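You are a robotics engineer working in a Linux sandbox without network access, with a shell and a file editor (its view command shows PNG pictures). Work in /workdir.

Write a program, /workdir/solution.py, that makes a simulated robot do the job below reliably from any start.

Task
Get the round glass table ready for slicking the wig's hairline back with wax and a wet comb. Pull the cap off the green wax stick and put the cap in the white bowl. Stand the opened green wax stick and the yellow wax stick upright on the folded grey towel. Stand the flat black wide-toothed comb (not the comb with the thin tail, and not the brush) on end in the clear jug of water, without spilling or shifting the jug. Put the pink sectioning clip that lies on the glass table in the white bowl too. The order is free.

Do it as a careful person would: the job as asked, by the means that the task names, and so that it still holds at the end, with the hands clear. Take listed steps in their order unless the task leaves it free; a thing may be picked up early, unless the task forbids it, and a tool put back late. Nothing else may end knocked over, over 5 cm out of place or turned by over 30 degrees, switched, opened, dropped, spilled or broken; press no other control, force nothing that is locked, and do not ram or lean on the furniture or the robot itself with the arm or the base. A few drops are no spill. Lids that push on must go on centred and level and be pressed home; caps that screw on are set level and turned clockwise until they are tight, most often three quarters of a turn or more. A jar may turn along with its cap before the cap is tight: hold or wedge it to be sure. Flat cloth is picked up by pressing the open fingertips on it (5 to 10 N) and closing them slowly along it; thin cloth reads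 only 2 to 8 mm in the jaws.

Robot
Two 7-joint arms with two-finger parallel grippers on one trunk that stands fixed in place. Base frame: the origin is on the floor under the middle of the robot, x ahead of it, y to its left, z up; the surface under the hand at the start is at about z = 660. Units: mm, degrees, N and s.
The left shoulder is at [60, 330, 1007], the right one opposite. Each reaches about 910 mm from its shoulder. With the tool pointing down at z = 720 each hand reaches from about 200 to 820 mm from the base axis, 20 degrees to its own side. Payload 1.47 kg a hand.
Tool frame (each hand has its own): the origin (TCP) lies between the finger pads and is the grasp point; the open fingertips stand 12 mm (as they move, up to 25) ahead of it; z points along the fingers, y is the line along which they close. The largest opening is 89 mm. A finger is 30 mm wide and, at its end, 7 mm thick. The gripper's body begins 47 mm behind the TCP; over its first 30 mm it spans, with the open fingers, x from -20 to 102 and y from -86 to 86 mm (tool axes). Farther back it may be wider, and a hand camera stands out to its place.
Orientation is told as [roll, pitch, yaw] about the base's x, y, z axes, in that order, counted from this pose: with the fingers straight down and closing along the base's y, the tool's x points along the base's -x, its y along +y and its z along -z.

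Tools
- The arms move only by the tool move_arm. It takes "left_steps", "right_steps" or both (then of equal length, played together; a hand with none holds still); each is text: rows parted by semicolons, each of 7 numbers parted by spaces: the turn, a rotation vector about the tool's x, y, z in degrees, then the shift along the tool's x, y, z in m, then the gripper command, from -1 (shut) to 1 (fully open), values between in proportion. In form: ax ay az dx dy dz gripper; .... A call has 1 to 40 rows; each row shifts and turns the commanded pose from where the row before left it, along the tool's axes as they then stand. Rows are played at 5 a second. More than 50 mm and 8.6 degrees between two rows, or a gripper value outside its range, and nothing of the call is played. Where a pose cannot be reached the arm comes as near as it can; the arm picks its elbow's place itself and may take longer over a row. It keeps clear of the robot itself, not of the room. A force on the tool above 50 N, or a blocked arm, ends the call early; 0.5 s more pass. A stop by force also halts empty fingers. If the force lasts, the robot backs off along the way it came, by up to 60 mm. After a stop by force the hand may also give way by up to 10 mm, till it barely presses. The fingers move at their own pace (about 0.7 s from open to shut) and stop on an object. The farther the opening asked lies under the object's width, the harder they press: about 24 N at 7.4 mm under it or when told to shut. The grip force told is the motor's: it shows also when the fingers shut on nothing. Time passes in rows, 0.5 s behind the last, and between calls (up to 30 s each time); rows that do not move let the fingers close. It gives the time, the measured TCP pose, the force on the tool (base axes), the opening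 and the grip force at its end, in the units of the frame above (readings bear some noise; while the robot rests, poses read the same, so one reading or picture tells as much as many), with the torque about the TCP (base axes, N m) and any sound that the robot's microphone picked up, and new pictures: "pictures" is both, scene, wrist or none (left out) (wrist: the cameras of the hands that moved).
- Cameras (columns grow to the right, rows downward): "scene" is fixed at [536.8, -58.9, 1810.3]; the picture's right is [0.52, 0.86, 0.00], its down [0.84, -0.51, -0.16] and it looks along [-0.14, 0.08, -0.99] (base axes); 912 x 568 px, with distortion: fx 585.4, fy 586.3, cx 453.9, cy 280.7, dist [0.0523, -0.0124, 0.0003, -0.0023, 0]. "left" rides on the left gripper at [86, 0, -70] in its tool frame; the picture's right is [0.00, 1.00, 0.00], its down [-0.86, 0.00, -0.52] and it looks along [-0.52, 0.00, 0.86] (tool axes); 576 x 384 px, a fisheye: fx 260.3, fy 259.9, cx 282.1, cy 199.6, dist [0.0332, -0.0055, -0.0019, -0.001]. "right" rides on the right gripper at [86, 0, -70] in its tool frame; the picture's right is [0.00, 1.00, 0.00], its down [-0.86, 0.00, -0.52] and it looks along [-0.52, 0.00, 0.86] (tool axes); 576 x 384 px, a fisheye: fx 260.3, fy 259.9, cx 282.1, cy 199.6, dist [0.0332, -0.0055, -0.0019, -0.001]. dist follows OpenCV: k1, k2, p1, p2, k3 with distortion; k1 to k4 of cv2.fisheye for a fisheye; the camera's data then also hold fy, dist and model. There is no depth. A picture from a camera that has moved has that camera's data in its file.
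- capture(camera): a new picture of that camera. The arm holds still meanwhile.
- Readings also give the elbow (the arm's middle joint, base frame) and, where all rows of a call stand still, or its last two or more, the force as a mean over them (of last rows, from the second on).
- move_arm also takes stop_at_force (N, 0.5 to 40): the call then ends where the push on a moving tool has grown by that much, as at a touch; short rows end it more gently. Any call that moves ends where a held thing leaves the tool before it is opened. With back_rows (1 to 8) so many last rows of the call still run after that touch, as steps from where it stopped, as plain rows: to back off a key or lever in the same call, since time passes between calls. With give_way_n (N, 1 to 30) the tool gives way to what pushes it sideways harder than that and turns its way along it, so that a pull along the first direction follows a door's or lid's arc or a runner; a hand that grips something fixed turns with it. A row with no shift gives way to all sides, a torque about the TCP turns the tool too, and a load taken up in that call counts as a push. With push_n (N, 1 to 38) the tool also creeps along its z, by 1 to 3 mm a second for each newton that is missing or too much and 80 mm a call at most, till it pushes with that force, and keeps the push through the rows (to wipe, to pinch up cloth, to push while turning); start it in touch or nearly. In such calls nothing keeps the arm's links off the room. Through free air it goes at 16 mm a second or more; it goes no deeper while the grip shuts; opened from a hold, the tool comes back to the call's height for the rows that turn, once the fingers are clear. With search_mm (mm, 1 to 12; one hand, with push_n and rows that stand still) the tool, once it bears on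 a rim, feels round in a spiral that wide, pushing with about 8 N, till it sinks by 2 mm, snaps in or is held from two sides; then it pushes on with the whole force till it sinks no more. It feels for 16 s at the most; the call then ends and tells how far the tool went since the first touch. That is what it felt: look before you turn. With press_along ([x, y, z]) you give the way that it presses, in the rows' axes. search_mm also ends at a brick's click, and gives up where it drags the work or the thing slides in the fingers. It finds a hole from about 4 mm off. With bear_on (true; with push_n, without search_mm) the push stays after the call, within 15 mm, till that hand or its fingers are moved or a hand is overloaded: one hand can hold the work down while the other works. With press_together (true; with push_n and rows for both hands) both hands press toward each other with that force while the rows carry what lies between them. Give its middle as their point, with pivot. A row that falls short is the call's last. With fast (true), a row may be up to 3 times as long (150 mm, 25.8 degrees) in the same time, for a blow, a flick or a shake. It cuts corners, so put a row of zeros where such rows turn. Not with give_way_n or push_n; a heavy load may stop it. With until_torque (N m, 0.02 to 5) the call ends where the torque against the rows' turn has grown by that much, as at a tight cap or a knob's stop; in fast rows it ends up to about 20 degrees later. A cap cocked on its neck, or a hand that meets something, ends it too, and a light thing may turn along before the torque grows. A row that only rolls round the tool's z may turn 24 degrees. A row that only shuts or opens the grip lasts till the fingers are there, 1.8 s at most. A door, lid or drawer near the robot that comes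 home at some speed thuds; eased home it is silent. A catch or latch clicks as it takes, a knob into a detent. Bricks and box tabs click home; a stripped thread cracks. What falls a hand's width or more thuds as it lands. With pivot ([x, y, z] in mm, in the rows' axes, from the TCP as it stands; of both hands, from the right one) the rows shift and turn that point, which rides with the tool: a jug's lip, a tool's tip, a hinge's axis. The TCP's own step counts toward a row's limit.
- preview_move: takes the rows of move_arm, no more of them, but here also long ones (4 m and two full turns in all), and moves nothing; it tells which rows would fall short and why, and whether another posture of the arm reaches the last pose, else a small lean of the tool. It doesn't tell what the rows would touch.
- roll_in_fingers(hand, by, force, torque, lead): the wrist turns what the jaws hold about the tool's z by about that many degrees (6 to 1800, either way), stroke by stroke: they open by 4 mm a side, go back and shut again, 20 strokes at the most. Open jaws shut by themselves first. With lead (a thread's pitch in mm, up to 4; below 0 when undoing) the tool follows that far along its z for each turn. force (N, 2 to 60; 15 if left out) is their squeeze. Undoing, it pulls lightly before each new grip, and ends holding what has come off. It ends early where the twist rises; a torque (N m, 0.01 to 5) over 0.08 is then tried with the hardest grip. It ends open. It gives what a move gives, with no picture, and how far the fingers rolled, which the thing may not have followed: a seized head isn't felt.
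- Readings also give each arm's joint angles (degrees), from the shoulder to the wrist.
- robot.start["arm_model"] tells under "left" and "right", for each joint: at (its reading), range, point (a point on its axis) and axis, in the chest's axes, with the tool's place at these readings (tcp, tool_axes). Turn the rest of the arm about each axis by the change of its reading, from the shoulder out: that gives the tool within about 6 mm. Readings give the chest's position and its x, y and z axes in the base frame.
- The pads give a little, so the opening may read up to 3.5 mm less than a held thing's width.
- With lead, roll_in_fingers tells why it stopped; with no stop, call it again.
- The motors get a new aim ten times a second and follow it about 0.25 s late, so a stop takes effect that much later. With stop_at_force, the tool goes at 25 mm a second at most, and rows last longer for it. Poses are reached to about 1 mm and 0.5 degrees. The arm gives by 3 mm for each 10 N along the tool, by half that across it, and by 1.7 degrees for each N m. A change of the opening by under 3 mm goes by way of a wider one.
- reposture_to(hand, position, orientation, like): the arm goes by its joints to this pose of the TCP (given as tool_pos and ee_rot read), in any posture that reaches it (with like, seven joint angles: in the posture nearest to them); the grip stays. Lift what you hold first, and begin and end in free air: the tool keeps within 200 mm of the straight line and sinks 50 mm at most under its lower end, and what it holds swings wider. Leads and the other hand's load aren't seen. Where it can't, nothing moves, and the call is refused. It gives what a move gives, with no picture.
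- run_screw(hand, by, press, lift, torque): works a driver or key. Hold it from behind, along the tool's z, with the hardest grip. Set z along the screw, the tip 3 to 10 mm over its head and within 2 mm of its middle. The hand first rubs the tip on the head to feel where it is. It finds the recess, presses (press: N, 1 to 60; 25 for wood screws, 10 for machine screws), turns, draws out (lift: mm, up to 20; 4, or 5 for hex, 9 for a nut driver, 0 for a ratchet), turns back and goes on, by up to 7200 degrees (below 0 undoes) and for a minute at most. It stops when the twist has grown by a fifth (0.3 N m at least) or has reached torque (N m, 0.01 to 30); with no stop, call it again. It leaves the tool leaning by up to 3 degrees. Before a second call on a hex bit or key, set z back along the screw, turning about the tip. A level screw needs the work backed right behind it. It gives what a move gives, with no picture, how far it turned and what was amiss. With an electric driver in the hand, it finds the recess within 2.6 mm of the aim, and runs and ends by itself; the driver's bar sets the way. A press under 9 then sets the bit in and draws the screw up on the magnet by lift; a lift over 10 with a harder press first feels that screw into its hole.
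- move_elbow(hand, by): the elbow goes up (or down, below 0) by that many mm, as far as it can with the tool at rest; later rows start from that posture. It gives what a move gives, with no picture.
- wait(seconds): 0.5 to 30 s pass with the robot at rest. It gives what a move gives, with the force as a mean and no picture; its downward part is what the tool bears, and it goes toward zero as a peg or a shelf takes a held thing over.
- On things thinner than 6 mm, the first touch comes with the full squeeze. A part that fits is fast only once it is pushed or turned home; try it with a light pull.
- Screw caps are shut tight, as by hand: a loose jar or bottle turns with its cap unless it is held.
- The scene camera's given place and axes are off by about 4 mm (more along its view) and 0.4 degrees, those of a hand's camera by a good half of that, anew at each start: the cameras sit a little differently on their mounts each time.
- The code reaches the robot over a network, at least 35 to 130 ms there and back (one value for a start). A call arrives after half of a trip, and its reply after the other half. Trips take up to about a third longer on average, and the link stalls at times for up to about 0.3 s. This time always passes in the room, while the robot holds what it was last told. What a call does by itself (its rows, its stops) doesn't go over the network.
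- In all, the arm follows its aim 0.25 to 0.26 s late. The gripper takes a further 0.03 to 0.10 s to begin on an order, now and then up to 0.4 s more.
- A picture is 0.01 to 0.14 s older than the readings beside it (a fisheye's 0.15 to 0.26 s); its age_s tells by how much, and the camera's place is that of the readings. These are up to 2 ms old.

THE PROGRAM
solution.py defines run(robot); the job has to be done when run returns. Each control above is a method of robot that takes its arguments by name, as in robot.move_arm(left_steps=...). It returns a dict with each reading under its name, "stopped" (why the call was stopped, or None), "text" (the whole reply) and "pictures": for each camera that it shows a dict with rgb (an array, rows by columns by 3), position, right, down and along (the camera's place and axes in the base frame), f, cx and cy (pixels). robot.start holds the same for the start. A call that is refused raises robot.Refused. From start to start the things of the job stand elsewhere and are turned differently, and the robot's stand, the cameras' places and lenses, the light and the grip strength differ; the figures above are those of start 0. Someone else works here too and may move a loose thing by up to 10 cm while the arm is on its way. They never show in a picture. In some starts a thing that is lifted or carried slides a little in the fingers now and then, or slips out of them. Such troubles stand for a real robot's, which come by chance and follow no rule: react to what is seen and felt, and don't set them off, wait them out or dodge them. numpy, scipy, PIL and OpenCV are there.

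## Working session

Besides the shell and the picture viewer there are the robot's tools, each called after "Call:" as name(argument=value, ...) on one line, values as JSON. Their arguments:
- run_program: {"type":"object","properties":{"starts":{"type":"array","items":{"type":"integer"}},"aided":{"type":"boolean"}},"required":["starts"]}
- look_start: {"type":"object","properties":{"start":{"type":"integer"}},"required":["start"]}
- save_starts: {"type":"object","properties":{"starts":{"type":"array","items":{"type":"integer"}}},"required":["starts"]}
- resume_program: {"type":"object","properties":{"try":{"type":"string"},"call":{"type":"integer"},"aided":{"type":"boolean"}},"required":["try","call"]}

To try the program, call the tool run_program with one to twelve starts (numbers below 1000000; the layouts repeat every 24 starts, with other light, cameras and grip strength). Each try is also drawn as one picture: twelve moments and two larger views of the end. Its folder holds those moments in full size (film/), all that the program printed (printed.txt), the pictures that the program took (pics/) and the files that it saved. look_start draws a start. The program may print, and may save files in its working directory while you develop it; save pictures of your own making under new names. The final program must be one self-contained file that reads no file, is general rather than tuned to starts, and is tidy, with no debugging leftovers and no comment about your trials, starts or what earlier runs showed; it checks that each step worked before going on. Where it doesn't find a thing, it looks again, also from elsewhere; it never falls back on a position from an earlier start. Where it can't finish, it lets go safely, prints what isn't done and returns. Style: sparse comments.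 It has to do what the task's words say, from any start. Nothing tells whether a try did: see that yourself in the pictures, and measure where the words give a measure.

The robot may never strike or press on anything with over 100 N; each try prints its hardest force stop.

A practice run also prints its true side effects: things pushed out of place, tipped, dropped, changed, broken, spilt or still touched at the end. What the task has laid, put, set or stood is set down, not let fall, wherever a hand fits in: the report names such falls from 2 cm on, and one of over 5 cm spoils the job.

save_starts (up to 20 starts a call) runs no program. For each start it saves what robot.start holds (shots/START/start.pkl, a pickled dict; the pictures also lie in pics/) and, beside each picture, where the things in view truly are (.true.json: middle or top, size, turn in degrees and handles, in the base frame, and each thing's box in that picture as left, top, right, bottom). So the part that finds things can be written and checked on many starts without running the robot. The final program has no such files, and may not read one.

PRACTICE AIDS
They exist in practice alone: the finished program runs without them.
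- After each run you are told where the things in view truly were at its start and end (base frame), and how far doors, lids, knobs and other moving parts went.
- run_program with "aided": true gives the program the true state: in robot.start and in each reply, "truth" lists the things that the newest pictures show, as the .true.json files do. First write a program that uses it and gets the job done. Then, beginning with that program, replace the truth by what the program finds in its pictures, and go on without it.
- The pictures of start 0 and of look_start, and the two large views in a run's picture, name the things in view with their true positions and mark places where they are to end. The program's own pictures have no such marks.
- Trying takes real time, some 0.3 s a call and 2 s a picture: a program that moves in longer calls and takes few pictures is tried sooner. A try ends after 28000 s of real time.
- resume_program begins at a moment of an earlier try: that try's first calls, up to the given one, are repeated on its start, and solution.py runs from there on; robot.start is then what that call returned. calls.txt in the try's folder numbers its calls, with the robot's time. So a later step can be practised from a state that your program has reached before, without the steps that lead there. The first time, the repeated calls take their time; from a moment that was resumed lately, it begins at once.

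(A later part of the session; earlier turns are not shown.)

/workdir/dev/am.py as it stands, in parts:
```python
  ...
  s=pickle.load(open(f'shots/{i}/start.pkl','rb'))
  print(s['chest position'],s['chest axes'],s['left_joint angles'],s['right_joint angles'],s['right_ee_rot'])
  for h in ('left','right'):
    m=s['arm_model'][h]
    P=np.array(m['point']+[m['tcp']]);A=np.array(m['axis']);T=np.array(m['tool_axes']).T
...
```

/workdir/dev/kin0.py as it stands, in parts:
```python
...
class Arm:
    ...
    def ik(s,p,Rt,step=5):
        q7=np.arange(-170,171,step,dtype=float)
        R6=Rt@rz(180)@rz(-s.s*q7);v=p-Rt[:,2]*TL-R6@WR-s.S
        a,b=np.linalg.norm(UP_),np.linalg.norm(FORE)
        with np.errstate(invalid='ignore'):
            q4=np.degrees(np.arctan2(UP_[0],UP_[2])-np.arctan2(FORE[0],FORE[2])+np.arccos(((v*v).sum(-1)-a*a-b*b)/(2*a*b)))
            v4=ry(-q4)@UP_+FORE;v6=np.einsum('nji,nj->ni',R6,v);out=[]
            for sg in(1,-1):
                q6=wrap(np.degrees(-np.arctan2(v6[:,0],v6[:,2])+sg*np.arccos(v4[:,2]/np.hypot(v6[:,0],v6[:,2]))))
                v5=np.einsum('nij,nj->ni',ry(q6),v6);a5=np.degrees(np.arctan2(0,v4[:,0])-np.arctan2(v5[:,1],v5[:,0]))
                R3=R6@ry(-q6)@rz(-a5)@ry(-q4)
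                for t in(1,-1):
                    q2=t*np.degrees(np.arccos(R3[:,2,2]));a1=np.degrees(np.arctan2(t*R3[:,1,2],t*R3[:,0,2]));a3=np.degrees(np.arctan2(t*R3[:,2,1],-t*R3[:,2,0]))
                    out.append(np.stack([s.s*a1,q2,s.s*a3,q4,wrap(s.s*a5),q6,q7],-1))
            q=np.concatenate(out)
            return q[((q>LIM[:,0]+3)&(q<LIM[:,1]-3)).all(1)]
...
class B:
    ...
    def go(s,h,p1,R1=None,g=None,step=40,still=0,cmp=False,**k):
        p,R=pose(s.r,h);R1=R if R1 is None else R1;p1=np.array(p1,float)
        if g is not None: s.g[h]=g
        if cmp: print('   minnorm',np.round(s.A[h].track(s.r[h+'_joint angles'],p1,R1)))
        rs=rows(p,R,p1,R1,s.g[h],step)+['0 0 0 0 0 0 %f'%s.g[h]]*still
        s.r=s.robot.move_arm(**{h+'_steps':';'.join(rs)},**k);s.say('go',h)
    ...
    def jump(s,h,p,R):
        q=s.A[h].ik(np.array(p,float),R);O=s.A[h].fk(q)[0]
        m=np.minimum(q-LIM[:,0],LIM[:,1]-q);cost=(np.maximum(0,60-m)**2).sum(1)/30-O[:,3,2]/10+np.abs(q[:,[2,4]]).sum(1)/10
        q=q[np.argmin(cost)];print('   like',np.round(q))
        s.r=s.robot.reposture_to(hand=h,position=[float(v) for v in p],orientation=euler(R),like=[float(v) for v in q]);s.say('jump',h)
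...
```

View /workdir/out/a.png

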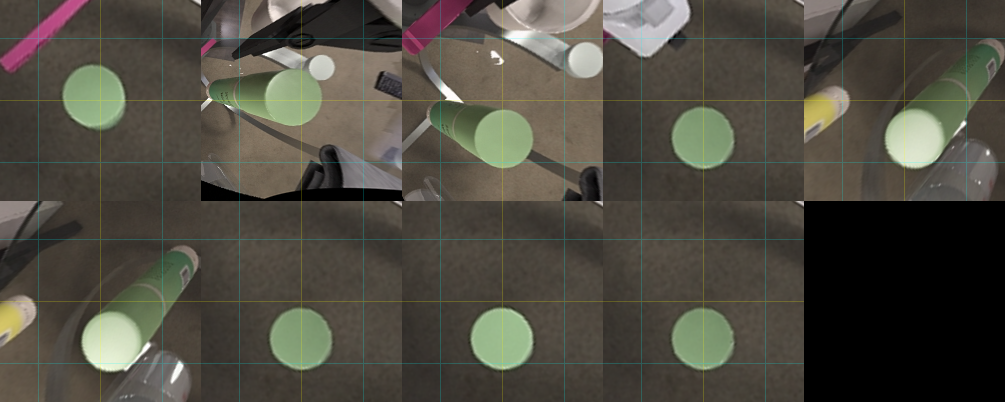

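```bash
cd /workdir; mkdir -p src; cat > src/a_geom.py <<'E'
"""Readies the glass table for slicking back a wig's hairline.

Units are mm and degrees in the base frame; poses are 4 x 4 matrices.
"""
from dataclasses import dataclass
from itertools import product

import cv2
import numpy as np
from scipy import ndimage
from scipy.spatial.transform import Rotation

TABLE = 660.0
TOWEL_TOP = TABLE + 55
HANDS = ("left", "right")
OPEN = 88.8


# ---------------------------------------------------------------- geometry

def rz(angle):
    c, s = np.cos(np.radians(angle)), np.sin(np.radians(angle))
    o, z = np.ones_like(c), np.zeros_like(c)
    return np.stack([c, -s, z, s, c, z, z, z, o], -1).reshape(np.shape(angle) + (3, 3))


def ry(angle):
    c, s = np.cos(np.radians(angle)), np.sin(np.radians(angle))
    o, z = np.ones_like(c), np.zeros_like(c)
    return np.stack([c, z, s, z, o, z, -s, z, c], -1).reshape(np.shape(angle) + (3, 3))


def frame(origin=(0, 0, 0), axes=np.eye(3)):
    origin, axes = np.asarray(origin, float), np.asarray(axes, float)
    pose = np.zeros(np.broadcast_shapes(origin.shape[:-1], axes.shape[:-2]) + (4, 4))
    pose[..., :3, :3], pose[..., :3, 3], pose[..., 3, 3] = axes, origin, 1
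    return pose


def carried(pose, points):
    return np.asarray(points, float) @ np.swapaxes(pose[..., :3, :3], -1, -2) + pose[..., None, :3, 3]


def raised(pose, height):
    pose = pose.copy()
    pose[..., 2, 3] += height
    return pose


def backed(pose, distance):
    return pose @ frame((0, 0, -distance))


def pointing(heading, tilt):
    """Tool axes with the fingers tilted from straight down toward the heading, the camera's side."""
    return rz(heading) @ ry(-tilt) @ np.diag([1.0, -1, -1])


def heading_of(vector):
    return np.degrees(np.arctan2(vector[..., 1], vector[..., 0]))


def wrap(angle):
    return (angle + 180) % 360 - 180


def turn(a, b):
    return Rotation.from_matrix(b[..., :3, :3] @ np.swapaxes(a[..., :3, :3], -1, -2)).as_rotvec()


def apart(a, b):
    return (np.linalg.norm(b[..., :3, 3] - a[..., :3, 3], axis=-1),
            np.degrees(np.linalg.norm(turn(a, b), axis=-1)))


def between(a, b, shares):
    spin, shift = turn(a, b), b[..., :3, 3] - a[..., :3, 3]
    return [frame(a[..., :3, 3] + s * shift, Rotation.from_rotvec(s * spin).as_matrix() @ a[..., :3, :3])
            for s in shares]


def hinge(excess, unit):
    return (np.maximum(excess, 0) / unit) ** 2


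E
cat > src/b_arm.py <<'E'
# ---------------------------------------------------------------- arm model

UPPER_ARM, FOREARM, WRIST = np.array([[52.5, 0, 293], [-77.5, 0, 342.5], [-76, 0, 97]])
HAND_LENGTH = 149.8
TOOL_ZERO = np.diag([-1.0, 1, -1])
FINGER_BALLS = 10


def fingertip(gap):
    return np.sqrt(55 ** 2 - (gap / 2 - 8.9) ** 2) - 30


def hand_balls(gap):
    """Balls (x, y, z, radius) that cover the hand in the tool frame, the fingers first."""
    tip, y = fingertip(gap), gap / 2
    sides = (-1, 1)
    balls = [(x, s * (y + 3), tip - back, 9) for s in sides for x in (-8, 8) for back in (8, 24)]
    balls += [(0, s * (y + 12), tip - 44, 17) for s in sides]
    balls += [(0, s * (y + 26), tip - 61, 18) for s in sides]
    balls += [(0, s * b, z, r) for s in sides for b, z, r in ((48, -78, 20), (24, -72, 28), (12, -115, 38))]
    balls += [(-38, 0, -90, 22), (-38, 0, -115, 22), (88, 0, -72, 25), (60, 0, -108, 16),
              (0, 0, -160, 44), (0, 0, -205, 46), (0, 0, -250, 50)]
    return np.array(balls, float)


def placed(pose, balls):
    centres = carried(pose, balls[..., :3])
    return np.concatenate([centres, np.broadcast_to(balls[..., 3:], centres.shape[:-1] + (1,))], -1)


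class Arm:
    def __init__(self, hand, start):
        model = start["arm_model"][hand]
        self.sense = np.sign(model["axis"][0][2])
        self.shoulder = np.add(model["point"][0], start["chest position"])
        self.low, self.high = np.array(model["range"]).T

    def chain(self, q):
        axes = [rz(self.sense * q[..., 0])]
        for j in range(1, 7):
            axes.append(axes[-1] @ (ry(q[..., j]) if j % 2 else rz(self.sense * q[..., j])))
        elbow = self.shoulder + axes[2] @ UPPER_ARM
        wrist = elbow + axes[3] @ FOREARM
        tcp = wrist + axes[5] @ WRIST + axes[6][..., 2] * HAND_LENGTH
        return axes, elbow, wrist, frame(tcp, axes[6] * [-1, -1, 1])

    def tool(self, q):
        return self.chain(q)[3]

    def postures(self, pose):
        """All joint solutions for a pose, sampled along the last joint."""
        q7 = np.arange(-168.0, 169, 8)
        hand = pose[:3, :3] @ rz(180 - self.sense * q7)
        span = pose[:3, 3] - pose[:3, 2] * HAND_LENGTH - hand @ WRIST - self.shoulder
        a, b = np.linalg.norm(UPPER_ARM), np.linalg.norm(FOREARM)
        straight = np.arctan2(UPPER_ARM[0], UPPER_ARM[2]) - np.arctan2(FOREARM[0], FOREARM[2])
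        found = []
        with np.errstate(invalid="ignore"):
            q4 = np.degrees(straight + np.arccos(((span ** 2).sum(-1) - a * a - b * b) / (2 * a * b)))
            at_elbow = ry(-q4) @ UPPER_ARM + FOREARM
            at_hand = np.einsum("nji,nj->ni", hand, span)
            for wrist_side, shoulder_side in product((1, -1), repeat=2):
                bend = np.arccos(at_elbow[:, 2] / np.hypot(at_hand[:, 0], at_hand[:, 2]))
                q6 = wrap(np.degrees(wrist_side * bend - np.arctan2(at_hand[:, 0], at_hand[:, 2])))
                q5 = wrap(heading_of(at_elbow) - heading_of(np.einsum("nij,nj->ni", ry(q6), at_hand)))
                upper = hand @ ry(-q6) @ rz(-q5) @ ry(-q4)
                q1 = heading_of(shoulder_side * upper[:, :, 2])
                q2 = shoulder_side * np.degrees(np.arccos(upper[:, 2, 2]))
                q3 = heading_of(shoulder_side * upper[:, 2] * [-1, 1, 0])
                found.append(np.stack([self.sense * q1, q2, self.sense * q3, q4, self.sense * q5, q6, q7], -1))
            q = np.concatenate(found)
            return q[((q > self.low + 10) & (q < self.high - 10)).all(1)]

    def track(self, q, pose):
        """The least joint motion that brings the tool to a nearby pose."""
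        for _ in range(2):
            axes, elbow, wrist, tool = self.chain(q)
            tcp = tool[:, :3, 3]
            spins = np.stack([r[..., 1] if j % 2 else self.sense * r[..., 2] for j, r in enumerate(axes)], 1)
            levers = np.stack([tcp - p for p in [self.shoulder] * 3 + [elbow, wrist, wrist, tcp]], 1)
            jacobian = np.concatenate([np.cross(spins, levers), 200 * spins], -1)
            error = np.concatenate([pose[:, :3, 3] - tcp, 200 * turn(tool, pose)], -1)
            square = np.swapaxes(jacobian, 1, 2) @ jacobian + 100 * np.eye(6)
            q = q + np.degrees(jacobian @ np.linalg.solve(square, error[..., None]))[..., 0]
        return q

    def balls(self, q, gap):
        axes, elbow, wrist, tool = self.chain(q)
        along, across = axes[3][..., 2], axes[5][..., 1]
        links = [(wrist + s * 30 * across, 48) for s in (-1, 1)]
        links += [(wrist - d * along, 60) for d in (80, 160, 240)]
        links += [(elbow, 75), ((elbow + self.shoulder) / 2, 65)]
        links = np.stack([np.concatenate([p, np.full(p.shape[:-1] + (1,), r)], -1) for p, r in links], -2)
        return np.concatenate([placed(tool, hand_balls(gap)), links], -2)

    def strain(self, q):
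        margin = np.minimum(q - self.low, self.high - q)
        margin[..., 3] = np.minimum(2 * margin[..., 3], 2 * (q[..., 3] - 28))
        elbow = self.chain(q)[1]
        return (hinge(35 - margin, 18).sum(-1) + 100 * (margin.min(-1) < 7)
                + hinge(1080 - elbow[..., 2], 120) + hinge(np.abs(q[..., [0, 2, 4]]) - 50, 110).sum(-1))


# ---------------------------------------------------------------- things and free room

# Each thing's long axis in its own frame, its radius round that axis and its height above it.
SHAPES = {
    "green": ((0, 0, 23), (0, 0, 100), 25, 24),
    "yellow": ((0, 0, 23), (0, 0, 92), 24, 23),
    "cap": ((0, 0, 12), (0, 0, 22), 26, 25),
    "clip": ((-48, 0, 8), (48, 0, 8), 9, 14),
    "comb": ((-85, 0, 3), (85, 0, 3), 24, 16),
    "bowl": ((0, 0, 0), (0, 0, 50), 66, 7),
    "jug": ((0, 0, 0), (0, 0, 100), 76, 15),
    "bottle": ((0, 0, 0), (0, 0, 150), 32, 30),
}
TOWEL_HALF = (119, 88)
PLATE_HALF, PLATE_TOP = (152, 452), 741


def load_balls(name):
    a, b, radius, _ = SHAPES[name]
    return np.c_[np.linspace(a, b, 4), np.full(4, radius)]


class Room:
    """Upright blocks with rounded corners, and the balls of the other arm."""

    def __init__(self, things, arms, other_arm):
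        blocks = {"table": (0, 0, 0, 3000, 3000, 0, TABLE), "plate": (0, 0, 0, *PLATE_HALF, 0, PLATE_TOP),
                  "mast": (-115, 0, 0, 0, 0, 30, 3000)}
        for hand, arm in arms.items():
            blocks[hand] = (*arm.shoulder[:2], 0, 0, 0, 65, arm.shoulder[2] + 60)
        for name, pose in things.items():
            if name == "towel":
                blocks[name] = (*pose[:2, 3], heading_of(pose[:, 0]), *TOWEL_HALF, 0, TOWEL_TOP + 2)
            else:
                a, b = carried(pose, SHAPES[name][:2])
                radius, height = SHAPES[name][2:]
                blocks[name] = (*(a + b)[:2] / 2, heading_of(b - a), np.hypot(*(b - a)[:2]) / 2, 0,
                                radius, max(a[2], b[2]) + height)
        self.names = np.array(list(blocks))
        self.blocks = np.array(list(blocks.values()), np.float32).T
        self.other_arm = other_arm

    def distances(self, balls):
        x, y, heading, half_x, half_y, radius, top = self.blocks
        balls = balls.astype(np.float32)[..., None]
        dx, dy = balls[..., 0, :] - x, balls[..., 1, :] - y
        c, s = np.cos(np.radians(heading)), np.sin(np.radians(heading))
        u, v = np.abs(c * dx + s * dy) - half_x, np.abs(c * dy - s * dx) - half_y
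        side = np.hypot(np.maximum(u, 0), np.maximum(v, 0)) - radius
        return np.hypot(np.maximum(side, 0), np.maximum(balls[..., 2, :] - top, 0)) - balls[..., 3, :]

    def clearance(self, balls, touching=()):
        """The least free space round a hand's or arm's balls; the fingers may meet what they are touching."""
        free = self.distances(balls)
        free[..., :FINGER_BALLS, np.isin(self.names, ("table", *touching))] = np.inf
        free[..., self.names == "table"] += 8
        if balls.shape[-2] > len(hand_balls(0)):
            free[..., -2:, np.isin(self.names, HANDS)] = np.inf
        return np.minimum(free.min((-1, -2)), self.from_other_arm(balls[..., FINGER_BALLS:, :]))

    def from_other_arm(self, balls):
        other = self.other_arm[FINGER_BALLS:]
        square = (balls[..., :3] ** 2).sum(-1)[..., None] + (other[:, :3] ** 2).sum(-1)
        distance = np.sqrt(np.maximum(square - 2 * balls[..., :3] @ other[:, :3].T, 0))
        return (distance - balls[..., 3:] - other[:, 3]).min((-1, -2))


def crowding(clearance):
    return hinge(30 - clearance, 10) + 3 * np.maximum(8 - clearance, 0) + 30 * (clearance < 0)


@dataclass
class Leg:
    """A straight stretch of the tool's way, for many candidates at once."""
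    end: np.ndarray
    gap: float
    touching: tuple = ()
    load: np.ndarray = None
    steps: int = 3


def rate(arm, room, q, legs):
    """Plays legs from the postures q; gives each candidate's cost and last posture."""
    strain, cost = 0, 0
    for leg in legs:
        free = np.inf
        for pose in between(arm.tool(q), leg.end, np.arange(1, leg.steps + 1) / leg.steps):
            before, q = q, arm.track(q, pose)
            short = apart(arm.tool(q), pose)[0]
            strain = np.maximum(strain, arm.strain(q) + 100 * (short > 4)
                                + hinge(np.abs(q - before).max(-1) - 25, 10))
            free = np.minimum(free, room.clearance(arm.balls(q, leg.gap), leg.touching))
            if leg.load is not None:
                load = placed(pose, leg.load)
                free = np.minimum(free, np.minimum(room.distances(load).min((-1, -2)), room.from_other_arm(load)))
        cost = cost + crowding(free)
    return cost + strain, q


def good_postures(arm, room, pose, gap, touching=(), count=3):
    """A few unlike postures that reach a pose with room to spare, as (cost, joints)."""
    q = arm.postures(pose)
    if not len(q):
        return []
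    cost = arm.strain(q) + crowding(room.clearance(arm.balls(q, gap), touching))
    best = []
    for i in np.argsort(cost):
        if cost[i] < 60 and all(np.abs(q[i] - other).max() > 40 for _, other in best):
            best.append((cost[i], q[i]))
            if len(best) == count:
                break
    return best


E
python3 - <<'E'
import pickle,time
exec(open('src/a_geom.py').read()+open('src/b_arm.py').read())
s=pickle.load(open('shots/0/start.pkl','rb'))
arms={h:Arm(h,s) for h in HANDS}
for h in HANDS:
    a=arms[h]; q=np.array(s[h+'_joint angles']); T=a.tool(q); print(T[:3,3], np.abs(a.tool(a.postures(T))-T).max())
    for p,az,t in [((250,430,1080),-25,55),((220,450,1080),-20,45),((260,400,1060),-10,45),((260,430,1060),0,30),((200,520,1060),0,30)]:
        sg=1 if h=='left' else -1
        room=Room({},arms,np.full((30,4),[0,0,5000,1.]))
        print(h,p,[(round(c,1),np.round(q)) for c,q in good_postures(a,room,frame((p[0],sg*p[1],p[2]),pointing(sg*az,t)),89,count=1)])
E
```

```text
[ 379.58803476   94.35488463 1060.56422189] 5.826450433232822e-13
left (250, 430, 1080) [(np.float64(0.0), array([-43., -75., -27., 161.,  27.,  80., -80.]))]
left (220, 450, 1080) [(np.float64(0.0), array([-42., -76., -26., 156.,  17.,  83., -72.]))]
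left (260, 400, 1060) [(np.float64(0.2), array([-92., -87.,   4., 163.,  50., 107., -88.]))]
left (260, 430, 1060) [(np.float64(0.0), array([-37., -78.,  -6., 160.,  13.,  75., -40.]))]
left (200, 520, 1060) [(np.float64(0.0), array([-35., -72., -27., 153.,  -4.,  76., -48.]))]
[ 507.81232914 -341.5788016   995.09405824] 5.684341886080801e-13
right (250, 430, 1080) [(np.float64(0.0), array([-43., -75., -28., 161.,  27.,  80., -80.]))]
right (220, 450, 1080) [(np.float64(0.0), array([-42., -76., -26., 156.,  17.,  83., -72.]))]
right (260, 400, 1060) [(np.float64(0.2), array([-92., -86.,   4., 163.,  50., 107., -88.]))]
right (260, 430, 1060) [(np.float64(0.0), array([-37., -78.,  -6., 160.,  13.,  75., -40.]))]
right (200, 520, 1060) [(np.float64(0.0), array([-35., -72., -27., 153.,  -4.,  76., -48.]))]
```

```bash
cd /workdir; cat > src/d_body.py <<'E'
# ---------------------------------------------------------------- moving the robot

HOME = np.array([-25.0, -50, 0, 145, 0, 65, 0])
RAISED = np.array([0.0, -35, 0, 115, 0, 85, 0])


class Mishap(Exception):
    """A step went wrong; the job looks again and goes on from what it finds."""


class Body:
    def __init__(self, robot):
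        self.robot, self.reading = robot, robot.start
        self.arms = {hand: Arm(hand, robot.start) for hand in HANDS}
        self.aim = {hand: self.pose(hand) for hand in HANDS}
        self.opening = {hand: self.gap(hand) for hand in HANDS}

    def pose(self, hand):
        axes = Rotation.from_euler("xyz", self.reading[f"{hand}_ee_rot"], degrees=True).as_matrix()
        return frame(self.reading[f"{hand}_tool_pos"], axes @ TOOL_ZERO)

    def joints(self, hand):
        return np.array(self.reading[f"{hand}_joint angles"], float)

    def gap(self, hand):
        return self.reading[f"{hand}_finger_gap"]

    def room(self, things, hand, other_joints=None):
        other = other_hand(hand)
        joints = self.joints(other) if other_joints is None else other_joints
        return Room(things, self.arms, self.arms[other].balls(joints, self.gap(other)))

    def rows(self, hand, poses, pace):
        rows, now = [], self.aim[hand]
        for pose in poses:
            distance, angle = apart(now, pose)
            count = int(max(1, np.ceil(distance / pace), np.ceil(angle / min(8, pace / 4))))
            for step in between(now, pose, np.arange(1, count + 1) / count):
                change = np.linalg.inv(now) @ step
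                rows.append([*Rotation.from_matrix(change[:3, :3]).as_rotvec(degrees=True), *change[:3, 3] / 1000])
                now = step
        return rows

    def steps(self, hand, rows):
        grip = np.clip(2 * self.opening[hand] / OPEN - 1, -1, 1)
        return {f"{hand}_steps": "; ".join(" ".join(f"{v:.6f}" for v in (*row, grip)) for row in rows)}

    def in_reach(self, hand, *poses):
        reply = self.robot.preview_move(**self.steps(hand, self.rows(hand, poses, 60)[:40]))
        return "fall short" not in reply["text"]

    def glide(self, hand, *poses, pace=30, touch=None):
        """Moves straight from pose to pose; tells whether it got there unhindered."""
        rows = self.rows(hand, poses, pace) + ([] if touch else [[0] * 6] * 2)
        options = {"stop_at_force": touch} if touch else {}
        for first in range(0, len(rows), 40):
            self.reading = self.robot.move_arm(**self.steps(hand, rows[first:first + 40]), **options)
            if self.reading["stopped"]:
                break
        distance, angle = apart(self.pose(hand), poses[-1])
        arrived = not self.reading["stopped"] and distance < 5 and angle < 2.5
        self.aim[hand] = poses[-1] if arrived else self.pose(hand)
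        return arrived

    def grip(self, hand, opening):
        self.opening[hand] = opening
        self.reading = self.robot.move_arm(**self.steps(hand, [[0] * 6] * 2))
        return self.gap(hand)

    def routes(self, hand, goal, things):
        """Joint routes to a posture, the roomiest first, as (cost, postures)."""
        arm, room, start = self.arms[hand], self.room(things, hand), self.joints(hand)
        upright = [np.r_[q[0], RAISED[1], q[2], RAISED[3], q[4:]] for q in (start, goal)]
        rated = []
        for via in ([], [HOME], [RAISED], upright[:1], upright[1:], upright, [upright[0], RAISED, upright[1]]):
            stops = [start, *via, goal]
            way = np.concatenate([np.linspace(a, b, 16) for a, b in zip(stops, stops[1:])])
            balls = arm.balls(way, self.opening[hand])
            free = np.minimum(room.clearance(balls), off_table_clearance(balls))
            rated.append((crowding(free.min() - 25) + 0.3 * len(via), stops))
        return sorted(rated, key=lambda route: route[0])

    def swing(self, hand, goal, things):
        """Takes an empty hand to a posture by its joints, in stretches short enough to foresee."""
        stops = self.routes(hand, goal, things)[0][1]
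        for a, b in zip(stops, stops[1:]):
            count = int(np.ceil(np.abs(b - a).max() / 75)) if np.abs(b - a).max() > 6 else 0
            for joints in np.linspace(a, b, count + 1)[1:]:
                pose = self.arms[hand].tool(joints)
                try:
                    self.reading = self.robot.reposture_to(
                        hand=hand, position=pose[:3, 3].tolist(), like=joints.tolist(),
                        orientation=Rotation.from_matrix(pose[:3, :3] @ TOOL_ZERO).as_euler("xyz", True).tolist())
                except self.robot.Refused:
                    continue
                self.aim[hand] = self.pose(hand)
                if self.reading["stopped"]:
                    raise Mishap(f"the {hand} arm was stopped on its way")
        if apart(self.pose(hand), self.arms[hand].tool(goal))[0] > 80:
            raise Mishap(f"the {hand} arm did not get to its posture")


def other_hand(hand):
    return HANDS[hand == "left"]


def off_table_clearance(balls):
    """Keeps a swinging arm from the furniture that stands beyond its working space."""
    reach = np.hypot(balls[..., 0], balls[..., 1] * 1.05) + balls[..., 3]
    return (960 - reach).min(-1)


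E
cat > src/e_plan.py <<'E'
# ---------------------------------------------------------------- grasps, goals and plans

HEADINGS = np.arange(-180.0, 180, 15)
STICKS = ("green", "yellow")
HOME_OF = {"green": "towel", "yellow": "towel", "cap": "bowl", "clip": "bowl", "comb": "jug"}
RIM = {"towel": TOWEL_TOP, "bowl": TABLE + 57, "jug": TABLE + 115}
FLOOR = TABLE + 4
CAP_SEAT = 89
# Opening for the approach, the range that a good hold reads, and the opening that lets go.
JAWS = {"green": (OPEN, 41, 48, 62), "yellow": (OPEN, 41, 48, 62), "cap": (74, 30, 52, 55),
        "clip": (42, 8, 23, 22), "comb": (54, 15, 30, 42)}
STAND_OFF = 75
HOVER = 930
LEVELS = (765, 815, 870, 915)
COMFORTABLE, HOPELESS = 9, 80


def upright(pose):
    return pose[2, 2] > 0.94


def pinch(point, axes, width):
    """The tool pose whose lowest fingertip corner just clears the surface that the point lies on."""
    lowest = 15 * abs(axes[2, 0]) - fingertip(width) * axes[2, 2]
    pads = axes[:, 2] * (fingertip(width) - 5) * [1, 1, 0]
    return frame(point - pads + (0, 0, lowest + 0.8), axes)


def around(point, axes, depth=5):
    return frame(point - depth * axes[:, 2], axes)


def grasps(name, pose):
    """Ways to take a thing, as (cost, tool pose, the thing's pose turned to suit that grasp)."""
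    origin, found = pose[:3, 3], []
    if name in ("clip", "comb"):
        ends, spot, width = ((0, 180), (25, 0, 0), 12) if name == "clip" else ((0,), (63, 0, 0), 24)
        for end, side, tilt in product(ends, (0, 180), (-30, -20, -10, 0, 10, 20, 30)):
            turned = pose @ frame(axes=rz(end))
            axes = pointing(heading_of(turned[:, 0]) + side, tilt)
            found.append((hinge(abs(tilt), 22), pinch(carried(turned, [spot])[0], axes, width), turned))
    elif upright(pose):
        tilts, height = ((-15, 0, 15, 30), 24) if name == "cap" else ((0, 15, 30, 45, 60), 75)
        for heading, tilt in product(HEADINGS, tilts):
            found.append((hinge(abs(tilt - 25), 30), around(origin + (0, 0, height), pointing(heading, tilt)),
                          frame(origin, rz(heading))))
    else:
        heading = heading_of(pose[:, 2])
        middle = carried(pose, [(0, 0, 17 if name == "cap" else 62)])[0]
        for side, tilt in product((0, 180), (-45, -30, -15, 0, 15, 30, 45)):
            tool = around(middle + (0, 0, 5), pointing(heading + side, tilt), 2)
            held = frame(middle - (0, 0, 24), rz(heading + side)) if name == "cap" else pose
            found.append((hinge(abs(tilt), 40), tool, held))
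    return found


def goals(name, things):
    """Poses in which a thing may be let go, as (cost, pose)."""
    home = things[HOME_OF[name]]
    centre, found = np.r_[home[:2, 3], FLOOR], []
    if name in STICKS:
        others = [things[n][:2, 3] for n in things if n in HOME_OF and n != name]
        for along, across in product((-70, -55, -25, 0, 25, 55, 70), (-28, 0, 28)):
            spot = np.r_[carried(home, [(along, across, 0)])[0, :2], TOWEL_TOP]
            near = min(np.linalg.norm(spot[:2] - other) for other in others)
            cost = hinge(abs(abs(along) - 55), 18) + hinge(abs(across), 35) + hinge(110 - near, 15)
            found += [(cost, frame(spot, rz(heading))) for heading in HEADINGS if cost < 12]
    elif name == "cap":
        taken = offset_in_bowl("clip", things)
        for heading, side, lean in product(HEADINGS, (-1, 1), (-15, 0, 15)):
            offset = rz(heading)[:, 0] * side * 13
            cost = hinge(abs(lean), 25) + (0 if taken is None else hinge(offset[:2] @ taken + 220, 50))
            found.append((cost, frame(centre + offset + (0, 0, abs(lean) / 2.4), rz(heading) @ ry(lean))))
    elif name == "clip":
        taken = offset_in_bowl("cap", things)
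        for heading, side in product(HEADINGS, (-1, 1)):
            along, across = rz(heading).T[:2]
            aside = 18 if taken is None else max(18, 32 + side * across[:2] @ taken)
            if aside < 34:
                foot = centre + side * aside * across - along * (np.sqrt(42 ** 2 - (aside + 7) ** 2) - 10)
                found.append((hinge(aside - 18, 3), frame(foot, rz(heading) @ ry(-42)) @ frame((55, 0, 0))))
    else:
        for heading, lean in product(HEADINGS, (10, -10)):
            foot = centre + rz(heading)[:, 0] * lean * 0.9
            found.append((3 * (lean < 0), frame(foot, rz(heading) @ ry(lean - 90)) @ frame((105, 0, -3))))
    return found


def offset_in_bowl(name, things):
    if name in things:
        offset = carried(things[name], SHAPES[name][:2]).mean(0)[:2] - things["bowl"][:2, 3]
        if np.linalg.norm(offset) < 50:
            return offset
    return None


def at_level(name, tool, held, level):
    """The tool raised until the lowest part of what it holds is at that level."""
    ends = carried(tool @ held, SHAPES[name][:2])
    return raised(tool, np.maximum(level + SHAPES[name][2] - ends[..., 2].min(-1), 0))


def hover_over(tool):
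    return raised(tool, np.maximum(HOVER - tool[..., 2, 3], 30))


def leaving(name, tool):
    return raised(tool, 70) if HOME_OF[name] == "bowl" else backed(tool, STAND_OFF)


def approach_legs(tool, gap, touching=()):
    stand_off = backed(tool, STAND_OFF)
    return [Leg(tool, gap, touching, steps=1), Leg(stand_off, gap, touching), Leg(hover_over(stand_off), gap)]


def supports(name, things):
    """What the thing rests on or in, which the fingers may have to touch."""
    spot = things[name][:2, 3]
    return tuple(n for n, size in (("towel", 130), ("bowl", 60)) if np.linalg.norm(things[n][:2, 3] - spot) < size
                 and things[name][2, 3] > TABLE + 2)


def without(things, *names):
    return {name: pose for name, pose in things.items() if name not in names}


def rate_carries(name, arm, room, things, q, held, spent, touching=(), limit=900):
    """Pairs the postures q, holding the thing, with goals; gives (cost, index of q, tool goal, level)."""
    goal_cost, goal = map(np.array, zip(*goals(name, things)))
    home, width, release = HOME_OF[name], JAWS[name][2] - 3, JAWS[name][3]
    tool = goal[None] @ np.linalg.inv(held)[:, None]
    wrist = tool[..., :3, 3] - 247 * tool[..., :3, 2] - arm.shoulder
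    levels = np.array([level for level in LEVELS if level > RIM[home] + 30])
    guess = (spent[:, None] + goal_cost + hinge(tool[..., 2, 2] + 0.45, 0.25)
             + crowding(room.clearance(placed(tool, hand_balls(release)), (home,)))
             + hinge(np.linalg.norm(wrist, axis=-1) - 620, 25)
             + hinge(np.abs(wrap(heading_of(tool[..., 0]) - heading_of(wrist))) - 70, 60))
    guess = guess[..., None] + hinge(levels - levels[0], 90)
    luck = np.random.default_rng(0).exponential(2.5, guess.shape)
    i, j, k = np.unravel_index(np.argsort((guess + luck).ravel())[:limit], guess.shape)
    tool, held, level = tool[i, j], held[i], levels[k]
    load = placed(held, load_balls(name))
    away = leaving(name, tool)
    cost, _ = rate(arm, room, q[i], [
        Leg(at_level(name, arm.tool(q[i]), held, level), width, touching),
        Leg(at_level(name, tool, held, level), width, load=load, steps=8),
        Leg(tool, release, (home,)),
        Leg(away, release, (home,), steps=2),
        Leg(hover_over(away), release, steps=2)])
    return cost + spent[i] + goal_cost[j] + hinge(level - levels[0], 90), i, tool, level


@dataclass
class Grasp:
    cost: float
    hand: str
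    tool: np.ndarray
    hover: np.ndarray
    held: np.ndarray = None
    helper: "Grasp" = None


def starts(arm, room, options, gap, touching=()):
    """The best postures for grasps, as (cost, index of the grasp, posture there, posture hovering)."""
    found = [(cost + strain, index, q) for index, (cost, tool, _) in enumerate(options)
             for strain, q in good_postures(arm, room, tool, gap, touching)]
    if not found:
        return [np.empty(0)] * 4
    _, index, q = map(np.array, zip(*sorted(found, key=lambda entry: entry[0])[:150]))
    cost, hover = rate(arm, room, q, approach_legs(np.array([options[i][1] for i in index]), gap, touching))
    return cost + np.array([options[i][0] for i in index]), index, q, hover


def plan_transfer(body, name, things):
    options, touching, plans = grasps(name, things[name]), supports(name, things), []
    for hand, arm in body.arms.items():
        room = body.room(without(things, name), hand, HOME)
        cost, index, q, hover = starts(arm, room, options, JAWS[name][0], touching)
        if len(cost) and cost.min() < HOPELESS:
            keep = np.argsort(cost)[:40]
            held = np.array([np.linalg.inv(options[i][1]) @ options[i][2] for i in index[keep]])
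            total, i, _, _ = rate_carries(name, arm, room, things, q[keep], held, cost[keep], touching)
            best = i[total.argmin()]
            plans.append(Grasp(total.min(), hand, options[index[keep[best]]][1], hover[keep[best]], held[best]))
    return min(plans, key=lambda plan: plan.cost, default=None)


def pull_legs(tool):
    clear = raised(tool, 45)
    aside = raised(clear, 15)
    aside[..., :2, 3] += 90 * tool[..., :2, 0] / np.linalg.norm(tool[..., :2, 0], axis=-1, keepdims=True)
    return [Leg(clear, 49, steps=1), Leg(aside, 49, steps=2)]


def plan_uncapping(body, things):
    """One hand holds the stick low from one side while the other takes the cap from the opposite side."""
    foot, rest, pairs = things["green"][:3, 3], without(things, "green", "cap"), []
    holds = [(0, around(foot + (0, 0, 60), pointing(heading, tilt), 7), None)
             for heading, tilt in product(HEADINGS, (72, 80))]
    for hand in HANDS:
        cost, index, q, hover = starts(body.arms[hand], body.room(rest, hand, HOME), holds, OPEN)
        unlike = {}
        for i in np.argsort(cost):
            unlike.setdefault(round(heading_of(holds[index[i]][1][:, 2])), i)
        pairs += [(Grasp(cost[i], hand, holds[index[i]][1], hover[i]), q[i], heading)
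                  for heading, i in unlike.items() if cost[i] < HOPELESS]
    plans = []
    for hold, holding, heading in sorted(pairs, key=lambda pair: pair[0].cost):
        if plans and hold.cost > min(plan.cost for plan in plans) - 3:
            break
        hand = other_hand(hold.hand)
        arm, room = body.arms[hand], body.room(rest, hand, holding)
        cap = frame(foot + (0, 0, CAP_SEAT), rz(heading))
        options = [(hinge(-30 - tilt, 10), around(cap[:3, 3] + (0, 0, 24), pointing(heading, tilt)), cap)
                   for tilt in (-30, -40)]
        cost, index, q, hover = starts(arm, room, options, JAWS["cap"][0])
        if not len(cost) or cost.min() > HOPELESS:
            continue
        tools = np.array([options[i][1] for i in index])
        pulling, q = rate(arm, room, q, pull_legs(tools))
        held = np.linalg.inv(tools) @ cap
        total, i, _, _ = rate_carries("cap", arm, body.room(without(things, "cap"), hand, HOME), things,
                                      q, held, hold.cost + cost + pulling, limit=250)
        best = i[total.argmin()]
        plans.append(Grasp(total.min(), hand, tools[best], hover[best], held[best], hold))
    return min(plans, key=lambda plan: plan.cost, default=None)


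E
cat > dev/layouts_db.py <<'E'
import json,pickle,numpy as np
N={'green':'green hair wax stick','yellow':'yellow hair wax stick','bowl':'tint bowl','towel':'folded hand towel','comb':'wide-tooth comb','jug':'water jug','clip':'sectioning clip','cap':'wax stick cap','bottle':'foam mousse bottle'}
def truth(i):
    T={}
    for k in (i%24,i%24+24):
        if k<40:
            for c in ['scene','left','right']:
                for t in json.load(open(f'shots/{k}/pics/000_{c}.true.json'))['things']: T.setdefault(t['name'],t)
    return T
def things(i,M):
    T=truth(i);out={}
    for n,full in N.items():
        t=T.get(full)
        if t is None and n=='bottle':
            g=T[N['green']];a=g['yaw']-45;c=np.array(g['centre'])+M['rz'](a)@[276,502,0];t={'centre':c,'yaw':0}
        c=np.array(t['centre'],float);c[2]=749 if n=='cap' else 660;y=t['yaw']
        if n=='jug': c-=10*M['rz'](y)[:,0]
        if n=='comb': y+=180
        out[n]=M['frame'](c,M['rz'](y))
    return out
E
cat > dev/plantest.py <<'E'
import pickle,time,sys,glob
import layouts_db as L
M={}
exec(''.join(open(f).read() for f in ['src/a_geom.py','src/b_arm.py','src/d_body.py','src/e_plan.py']),globals())
class R: pass
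def desc(T): 
    t=np.degrees(np.arctan2(T[2,0],-T[2,2])); return '%4d/%3d'%(heading_of(np.cross(T[:3,1],[0,0,-1])),t)
for i in map(int,sys.argv[1:]):
    r=R();r.start=pickle.load(open(f'shots/{i}/start.pkl','rb'));b=Body(r);th=L.things(i,globals());out=[];t0=time.time()
    for name in('cap','green','yellow','clip','comb'):
        p=plan_uncapping(b,th) if name=='cap' else plan_transfer(b,name,th)
        if p is None: out.append(name+' NONE');continue
        arm=b.arms[p.hand];room=b.room(without(th,name),p.hand,HOME)
        _,q=rate(arm,room,p.hover[None],[Leg(backed(p.tool,75)[None],50),Leg(p.tool[None],50)]+(pull_legs(p.tool[None]) if name=='cap' else []))
        c,_,tool,lev=rate_carries(name,arm,room,th,q,p.held[None],np.zeros(1));k=c.argmin()
        th[name]=tool[k]@p.held
        out.append('%s %s %4.1f %s>%s %d'%(name[:4],p.hand[0],p.cost,desc(p.tool),desc(tool[k]),lev[k]))
    print('%2d'%i,' | '.join(out),'%.0fs'%(time.time()-t0),flush=True)
E
(OMP_NUM_THREADS=1 python3 dev/plantest.py $(seq 0 11) > out/p1.txt 2>&1 &  OMP_NUM_THREADS=1 python3 dev/plantest.py $(seq 12 23) > out/p2.txt 2>&1; wait); cat out/p1.txt out/p2.txt
```

```text
 0 cap l 29.6   90/-29>  45/-14 765 | gree l  0.0  -45/ 29> -14/ 29 765 | yell r  0.3  119/ 29>  29/ 29 815 | clip r 15.9  -46/ 10>  75/-32 765 | comb l  0.3   68/-10> -45/ 70 815 30s
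 1 cap l 29.7   59/-29> -75/-14 765 | gree l  0.0 -105/ 29> -75/ 29 765 | yell r  0.0   59/ 29> 135/ 29 765 | clip r 15.5 -142/ 10> -45/-32 765 | comb r  0.2   35/-10> -90/ 70 815 24s
 2 cap l 30.9  105/-29> -59/-15 765 | gree l  0.0  -75/ 29> -90/ 29 765 | yell r  0.5   29/ 14>  45/ 15 765 | clip r  7.4  154/ 10>  90/-32 765 | comb r 272.5  108/ 29>  75/110 815 26s
 3 cap l 33.0  135/-29>  75/-14 765 | gree l  0.0   45/ 29>  75/ 29 765 | yell r  0.3    0/ 29>  75/ 29 815 | clip r 20.5  163/ 10> 105/-32 765 | comb l 17.7  -91/ 10> 105/-90 870 22s
 4 cap l 29.3   90/-29> -45/-14 765 | gree l  0.0  -59/ 29> -45/ 29 765 | yell r  0.0   90/ 29>  59/ 29 765 | clip r  7.4   45/ 10> 105/-32 765 | comb l  0.8 -149/-10> -59/ 70 870 22s
 5 cap l 29.2   90/-29> 105/-14 765 | gree l  0.0 -150/ 29> -75/ 29 765 | yell r  0.0   29/ 29>  59/ 29 765 | clip r 16.0   41/ 10>  75/-32 765 | comb l  3.1  -68/-29>  14/ 50 915 26s
 6 cap l 26.5   75/-29>  59/-14 815 | gree l  0.0 -135/ 29> -75/ 29 765 | yell r  0.0    0/ 29>  14/ 29 765 | clip r  7.4   18/ 10> -90/-32 765 | comb r 114.5   19/  0>-120/-100 870 27s
 7 cap r 25.7  -59/-29> -90/-14 870 | gree l  0.0 -119/ 29> -90/ 29 765 | yell r  0.3   45/ 29>  75/ 29 815 | clip r 16.0   -8/ 10> -60/-32 765 | comb NONE 24s
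 8 cap l 29.6   90/-29>  29/-14 765 | gree l  0.0  -90/ 29> -90/ 29 765 | yell r  0.4   29/ 14> -14/ 15 765 | clip r 16.1   23/ 10>   0/-32 765 | comb NONE 18s
 9 cap l 31.3  105/-29>  75/-15 765 | gree l  0.0  -90/ 29> -90/ 29 765 | yell r  0.8    0/ 14>  45/ 15 765 | clip r 15.9   14/ 10>  44/-32 765 | comb l  1.3  -48/-10>  75/ 70 870 21s
10 cap l 29.4   90/-29>  75/-14 765 | gree l  0.0  -75/ 29> -75/ 29 765 | yell r  0.0  -59/ 29>  14/ 29 765 | clip r 15.9  130/ 10> 105/-32 765 | comb l  0.9  118/-10>  14/ 70 870 29s
11 cap l 33.6  119/-29> -45/-14 765 | gree r  0.0  165/ 29> 135/ 29 765 | yell r  0.0   75/ 29> 135/ 29 765 | clip r 14.5   25/-29>  75/ 12 870 | comb l 360.4 -127/ 29> -90/109 870 21s
12 cap l 31.8   90/-29>  90/-14 765 | gree l  0.0  -45/ 29> -14/ 29 765 | yell l  0.5  -59/ 45>   0/ 45 765 | clip r 15.9   43/ 10>  60/-32 765 | comb l  4.1   74/-10>  14/ 90 870 23s
13 cap r 26.6 -105/-29>-105/-15 915 | gree l  0.0  -75/ 29>-119/ 29 765 | yell r  0.1  -75/ 14>  59/ 14 765 | clip r  7.4  -10/ 10>  45/-32 765 | comb l  6.5  -82/-20> -14/ 59 915 28s
14 cap l 29.2  105/-29>  90/-15 765 | gree l  0.0   59/ 29>  75/ 29 765 | yell r  0.5    0/ 14>  29/ 15 815 | clip l 16.0 -155/-10>-119/ 32 765 | comb l 38.8 -113/  0>  59/ 80 870 27s
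15 cap l 28.8  165/-29> 165/-14 915 | gree l  0.0 -119/ 29> -90/ 29 765 | yell r  0.0  -75/ 29>  29/ 29 765 | clip r 16.0  128/ 10> 135/-32 765 | comb l  4.6 -103/-10> -75/ 70 915 27s
16 cap l 31.4   90/-29>  90/-14 765 | gree l  0.0  -75/ 29> -59/ 29 765 | yell r  0.0  -59/ 29>  14/ 29 765 | clip l  7.4   29/ 10> -60/-32 765 | comb r  2.7  -49/-20>  29/ 59 915 32s
17 cap l 31.9   90/-29> -75/-14 765 | gree l  0.0  -29/ 29> -14/ 29 765 | yell r 238.6   45/ 29>  14/ 29 870 | clip r  7.4  132/ 10>  75/-32 765 | comb l  7.2  -44/  0>   0/ 80 915 21s
18 cap l 31.3  119/-29> -45/-14 765 | gree l  0.0    0/ 29>  90/ 29 765 | yell r  0.3   45/ 29>  75/ 29 815 | clip r 16.0  -15/ 10> -15/-32 765 | comb r  0.4  -69/-10>  45/ 70 815 23s
19 cap l 29.2  105/-29>  90/-15 765 | gree l  0.0   59/ 29>  90/ 29 765 | yell r  0.2   45/ 14>  44/ 15 765 | clip r 15.9   68/ 10>  60/-32 765 | comb NONE 20s
20 cap l 29.2  105/-29>  90/-15 765 | gree l  0.0 -135/ 29>-119/ 29 765 | yell r  0.1  -29/ 14>  90/ 15 765 | clip l 16.0  -72/-10> -59/ 32 765 | comb l 53.7   86/-29> -29/ 70 915 26s
21 cap l 30.4  119/-29> -45/-14 765 | gree l  0.0  -14/ 29>  59/ 29 765 | yell r  0.0   29/ 29> 105/ 29 765 | clip r  7.4  -64/ 10> 105/-32 765 | comb r 150.0 -113/ 20>  75/100 870 23s
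22 cap l 31.2   45/-29> 105/-14 765 | gree l  0.0  -59/ 29> -75/ 29 765 | yell r  0.0   90/ 29>  59/ 29 765 | clip r 15.9  -19/ 10>  75/-32 765 | comb r  5.8  102/ 20>-150/-80 915 25s
23 cap l 29.2   90/-29> -59/-14 765 | gree l  0.0  -90/ 29> -90/ 29 765 | yell r  1.2   90/ 14>  29/ 15 765 | clip r  7.4  -69/ 10>  90/-32 765 | comb NONE 23s
```

```bash
cd /workdir; cat dev/kin0.py > solution.py; cat >> solution.py <<'E'
def G(gap): return gap/44.4-1
def run(robot):
    b=B(robot); Z=np.array([0,0,1.])
    def tr(*ns):
        b.cap('scene');b.cap('left')
        for n in ns: print('  TRUE',n,{k:v for k,v in b.T[n].items() if k in('centre','yaw','tilt','foot_top_z','now')})
    b.jump('right',[400,-400,1000],tool(0,0))
    b.jump('left',[400,250,1000],tool(0,0)); tr('wide-tooth comb')
    c=b.c('wide-tooth comb'); a=b.T['wide-tooth comb']['yaw']; v2=-rz(a)[:,1]
    az=wrap(a-90); az=az if abs(az)<90 else wrap(az+180)
    R=tool(az,-10); p=np.array([c[0],c[1],666+20.])+10*v2-10*R[:,0]*[1,1,0]
    b.grip('left',G(66)); b.jump('left',p+[60,0,200],R); b.go('left',p-70*R[:,2],R,still=2); b.cap('left'); b.go('left',p-12*Z,R,step=3,stop_at_force=3); b.cap('left')
    p,R=pose(b.r,'left')
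    b.go('left',p,R,still=2,push_n=4); p,R=pose(b.r,'left')
    b.go('left',p+[50,-50,0],rz(20)@R,step=5,still=1,push_n=4); tr('wide-tooth comb')
    p,R=pose(b.r,'left'); b.go('left',p+100*Z,R,still=1); tr('wide-tooth comb')
    # knuckle shapes
    b.go('left',[450,150,1000],tool(0,0)); b.jump('left',[500,150,950],tool(-90,100))
    b.jump('right',[500,-100,930],tool(90,0)); b.cap('left'); b.grip('right',G(40)); b.cap('left')
    print(" "*2500)
E
```

```text
(no output)
```

Call:
run_program(starts=[19], aided=true)

```text
start 19: the program ran to its end; ended at 33 s after 23 calls; force stops 0; side effects: none; picture: runs/007_start19/film.png
truly, at the start (base frame, mm): green hair wax stick middle [560.0, -50.0, 718.0], turned 90.0 degrees; tint bowl middle [403.0, -74.0, 689.0], turned -84.0 degrees; folded hand towel middle [508.0, 196.0, 687.0], turned -4.0 degrees; yellow hair wax stick middle [777.0, -127.0, 718.0], turned 68.0 degrees; wide-tooth comb middle [215.0, 213.0, 663.0], turned 60.0 degrees; water jug middle [865.0, 277.0, 717.0], turned -109.0 degrees; sectioning clip middle [671.0, -84.0, 665.0], turned 68.0 degrees; wax stick cap middle [560.0, -50.0, 766.0], turned 90.0 degrees; foam mousse pump middle [401.0, 500.0, 821.0], slid to -0.0 (shut 0.0, open 13.0); green wax stick twist base middle [560.0, -50.0, 666.0], turned to -0.0 degrees (shut 0.0, open 540.0); foam mousse bottle middle [400.0, 500.0, 733.0], turned 90.0 degrees; pink clip jaw middle [671.0, -84.0, 672.0], turned to -0.0 degrees (shut 0.0, open 28.0); yellow stick wax middle [777.0, -127.0, 760.0], slid to 8.0 (shut 0.0, open 8.0)
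truly, at the end (base frame, mm): green hair wax stick middle [560.0, -50.0, 718.0], turned 90.0 degrees; tint bowl middle [403.0, -74.0, 689.0], turned -84.0 degrees; folded hand towel middle [508.0, 196.0, 687.0], turned -4.0 degrees; yellow hair wax stick middle [777.0, -127.0, 718.0], turned 68.0 degrees; wide-tooth comb middle [264.0, 164.0, 663.0], turned 79.0 degrees; water jug middle [865.0, 277.0, 717.0], turned -109.0 degrees; sectioning clip middle [671.0, -84.0, 665.0], turned 68.0 degrees; wax stick cap middle [560.0, -50.0, 766.0], turned 90.0 degrees; green wax stick twist base middle [560.0, -50.0, 666.0], turned to -0.0 degrees (shut 0.0, open 540.0); pink clip jaw middle [671.0, -84.0, 672.0], turned to -0.0 degrees (shut 0.0, open 28.0); yellow stick wax middle [777.0, -127.0, 760.0], slid to 8.0 (shut 0.0, open 8.0); yellow wax stick twist base middle [777.0, -127.0, 666.0], turned to 540.0 degrees (shut 0.0, open 540.0); foam mousse pump middle [401.0, 500.0, 821.0], slid to -0.0 (shut 0.0, open 13.0); foam mousse bottle middle [400.0, 500.0, 733.0], turned 90.0 degrees
truly, parts that move: foam mousse pump slides from 0 (shut) to 13 (open) mm: -0 at the start, -0 to -0 on the way, -0 at the end; green wax stick twist base turns from 0 (shut) to 540 (open) degrees: -0 at the start, -0 to -0 on the way, -0 at the end; pink clip jaw turns from 0 (shut) to 28 (open) degrees: -0 at the start, -0 to -0 on the way, -0 at the end; yellow stick wax slides from 0 (shut) to 8 (open) mm: 8 at the start, 8 to 8 on the way, 8 at the end; yellow wax stick twist base turns from 0 (shut) to 540 (open) degrees: 540 at the start, 540 to 540 on the way, 540 at the end
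```

```bash
cd /workdir; R=$(ls -d runs/* | tail -1); grep -v "^  *$\|like\|^left_\|^right_\|^chest" $R/printed.txt | sed 's/ q \[[^]]*\]//; s/\[\]$//; s/, /,/g' | cut -c1-230; ls $R/pics/*left.png | xargs -n1 basename | tr '\n' ' '
```

```text
jump r [399.5,-399.9,999.7] [0.0,0.0,179.9] F [0.1,0.5,-0.7] gap 88.5 0.1  3.4 
jump l [400.5,249.8,1000.2] [-0.1,0.1,-179.9] F [0.0,0.3,0.0] gap 88.8 0.0  7.4 
  TRUE wide-tooth comb {'centre': [215.0,213.0,663.0],'yaw': 60.0,'tilt': 0,'foot_top_z': [660.0,666.0]}
grip l [400.6,249.9,1000.3] [-0.1,0.1,-179.9] F [0.1,-0.3,0.0] gap 66.0 0.0  8.7 
jump l [274.4,213.4,886.0] [-0.1,-10.1,150.0] F [-0.2,-1.0,-0.3] gap 66.0 0.1  10.0 
go l [226.9,207.3,755.3] [0.0,-10.1,150.1] F [-0.2,0.2,0.0] gap 66.0 0.1  11.8 
go l [218.5,210.7,687.9] [0.0,-10.0,150.1] F [0.1,0.2,1.4] gap 66.0 0.1 stopped in row 25 (left hand): the force on the tool changed by as much as was asked; the commanded pose now lies on the row's line,as far along as the tool g
go l [218.4,210.7,687.8] [0.0,-10.0,150.1] F [-0.9,0.1,3.8] gap 66.0 0.6  18.6 
go l [268.2,160.7,688.1] [0.0,-9.7,170.0] F [-0.5,2.0,3.7] gap 66.1 0.6  22.4 
  TRUE wide-tooth comb {'centre': [264.0,164.0,663.0],'yaw': 79.0,'tilt': 0,'foot_top_z': [660.0,666.0]}
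go l [267.9,161.9,786.4] [0.0,-9.8,169.9] F [0.1,-1.1,-0.2] gap 66.1 0.0  23.8 
  TRUE wide-tooth comb {'centre': [264.0,164.0,663.0],'yaw': 79.0,'tilt': 0,'foot_top_z': [660.0,666.0]}
go l [452.3,151.8,1000.2] [0.3,-0.1,180.0] F [0.1,-0.4,0.3] gap 66.1 0.1  26.1 
jump l [500.1,149.6,950.1] [-178.9,79.9,-89.0] F [-1.1,-0.4,-0.1] gap 66.1 0.0  30.0 
jump r [499.4,-99.6,929.8] [0.1,0.0,-90.1] F [0.6,0.0,0.4] gap 88.5 0.1  31.9 
grip r [499.6,-100.0,930.2] [0.0,-0.1,-90.0] F [0.0,0.3,0.3] gap 39.8 0.0  33.3 
000_left.png 005_left.png 009_left.png 012_left.png 016_left.png 019_left.png 024_left.png 026_left.png 
```

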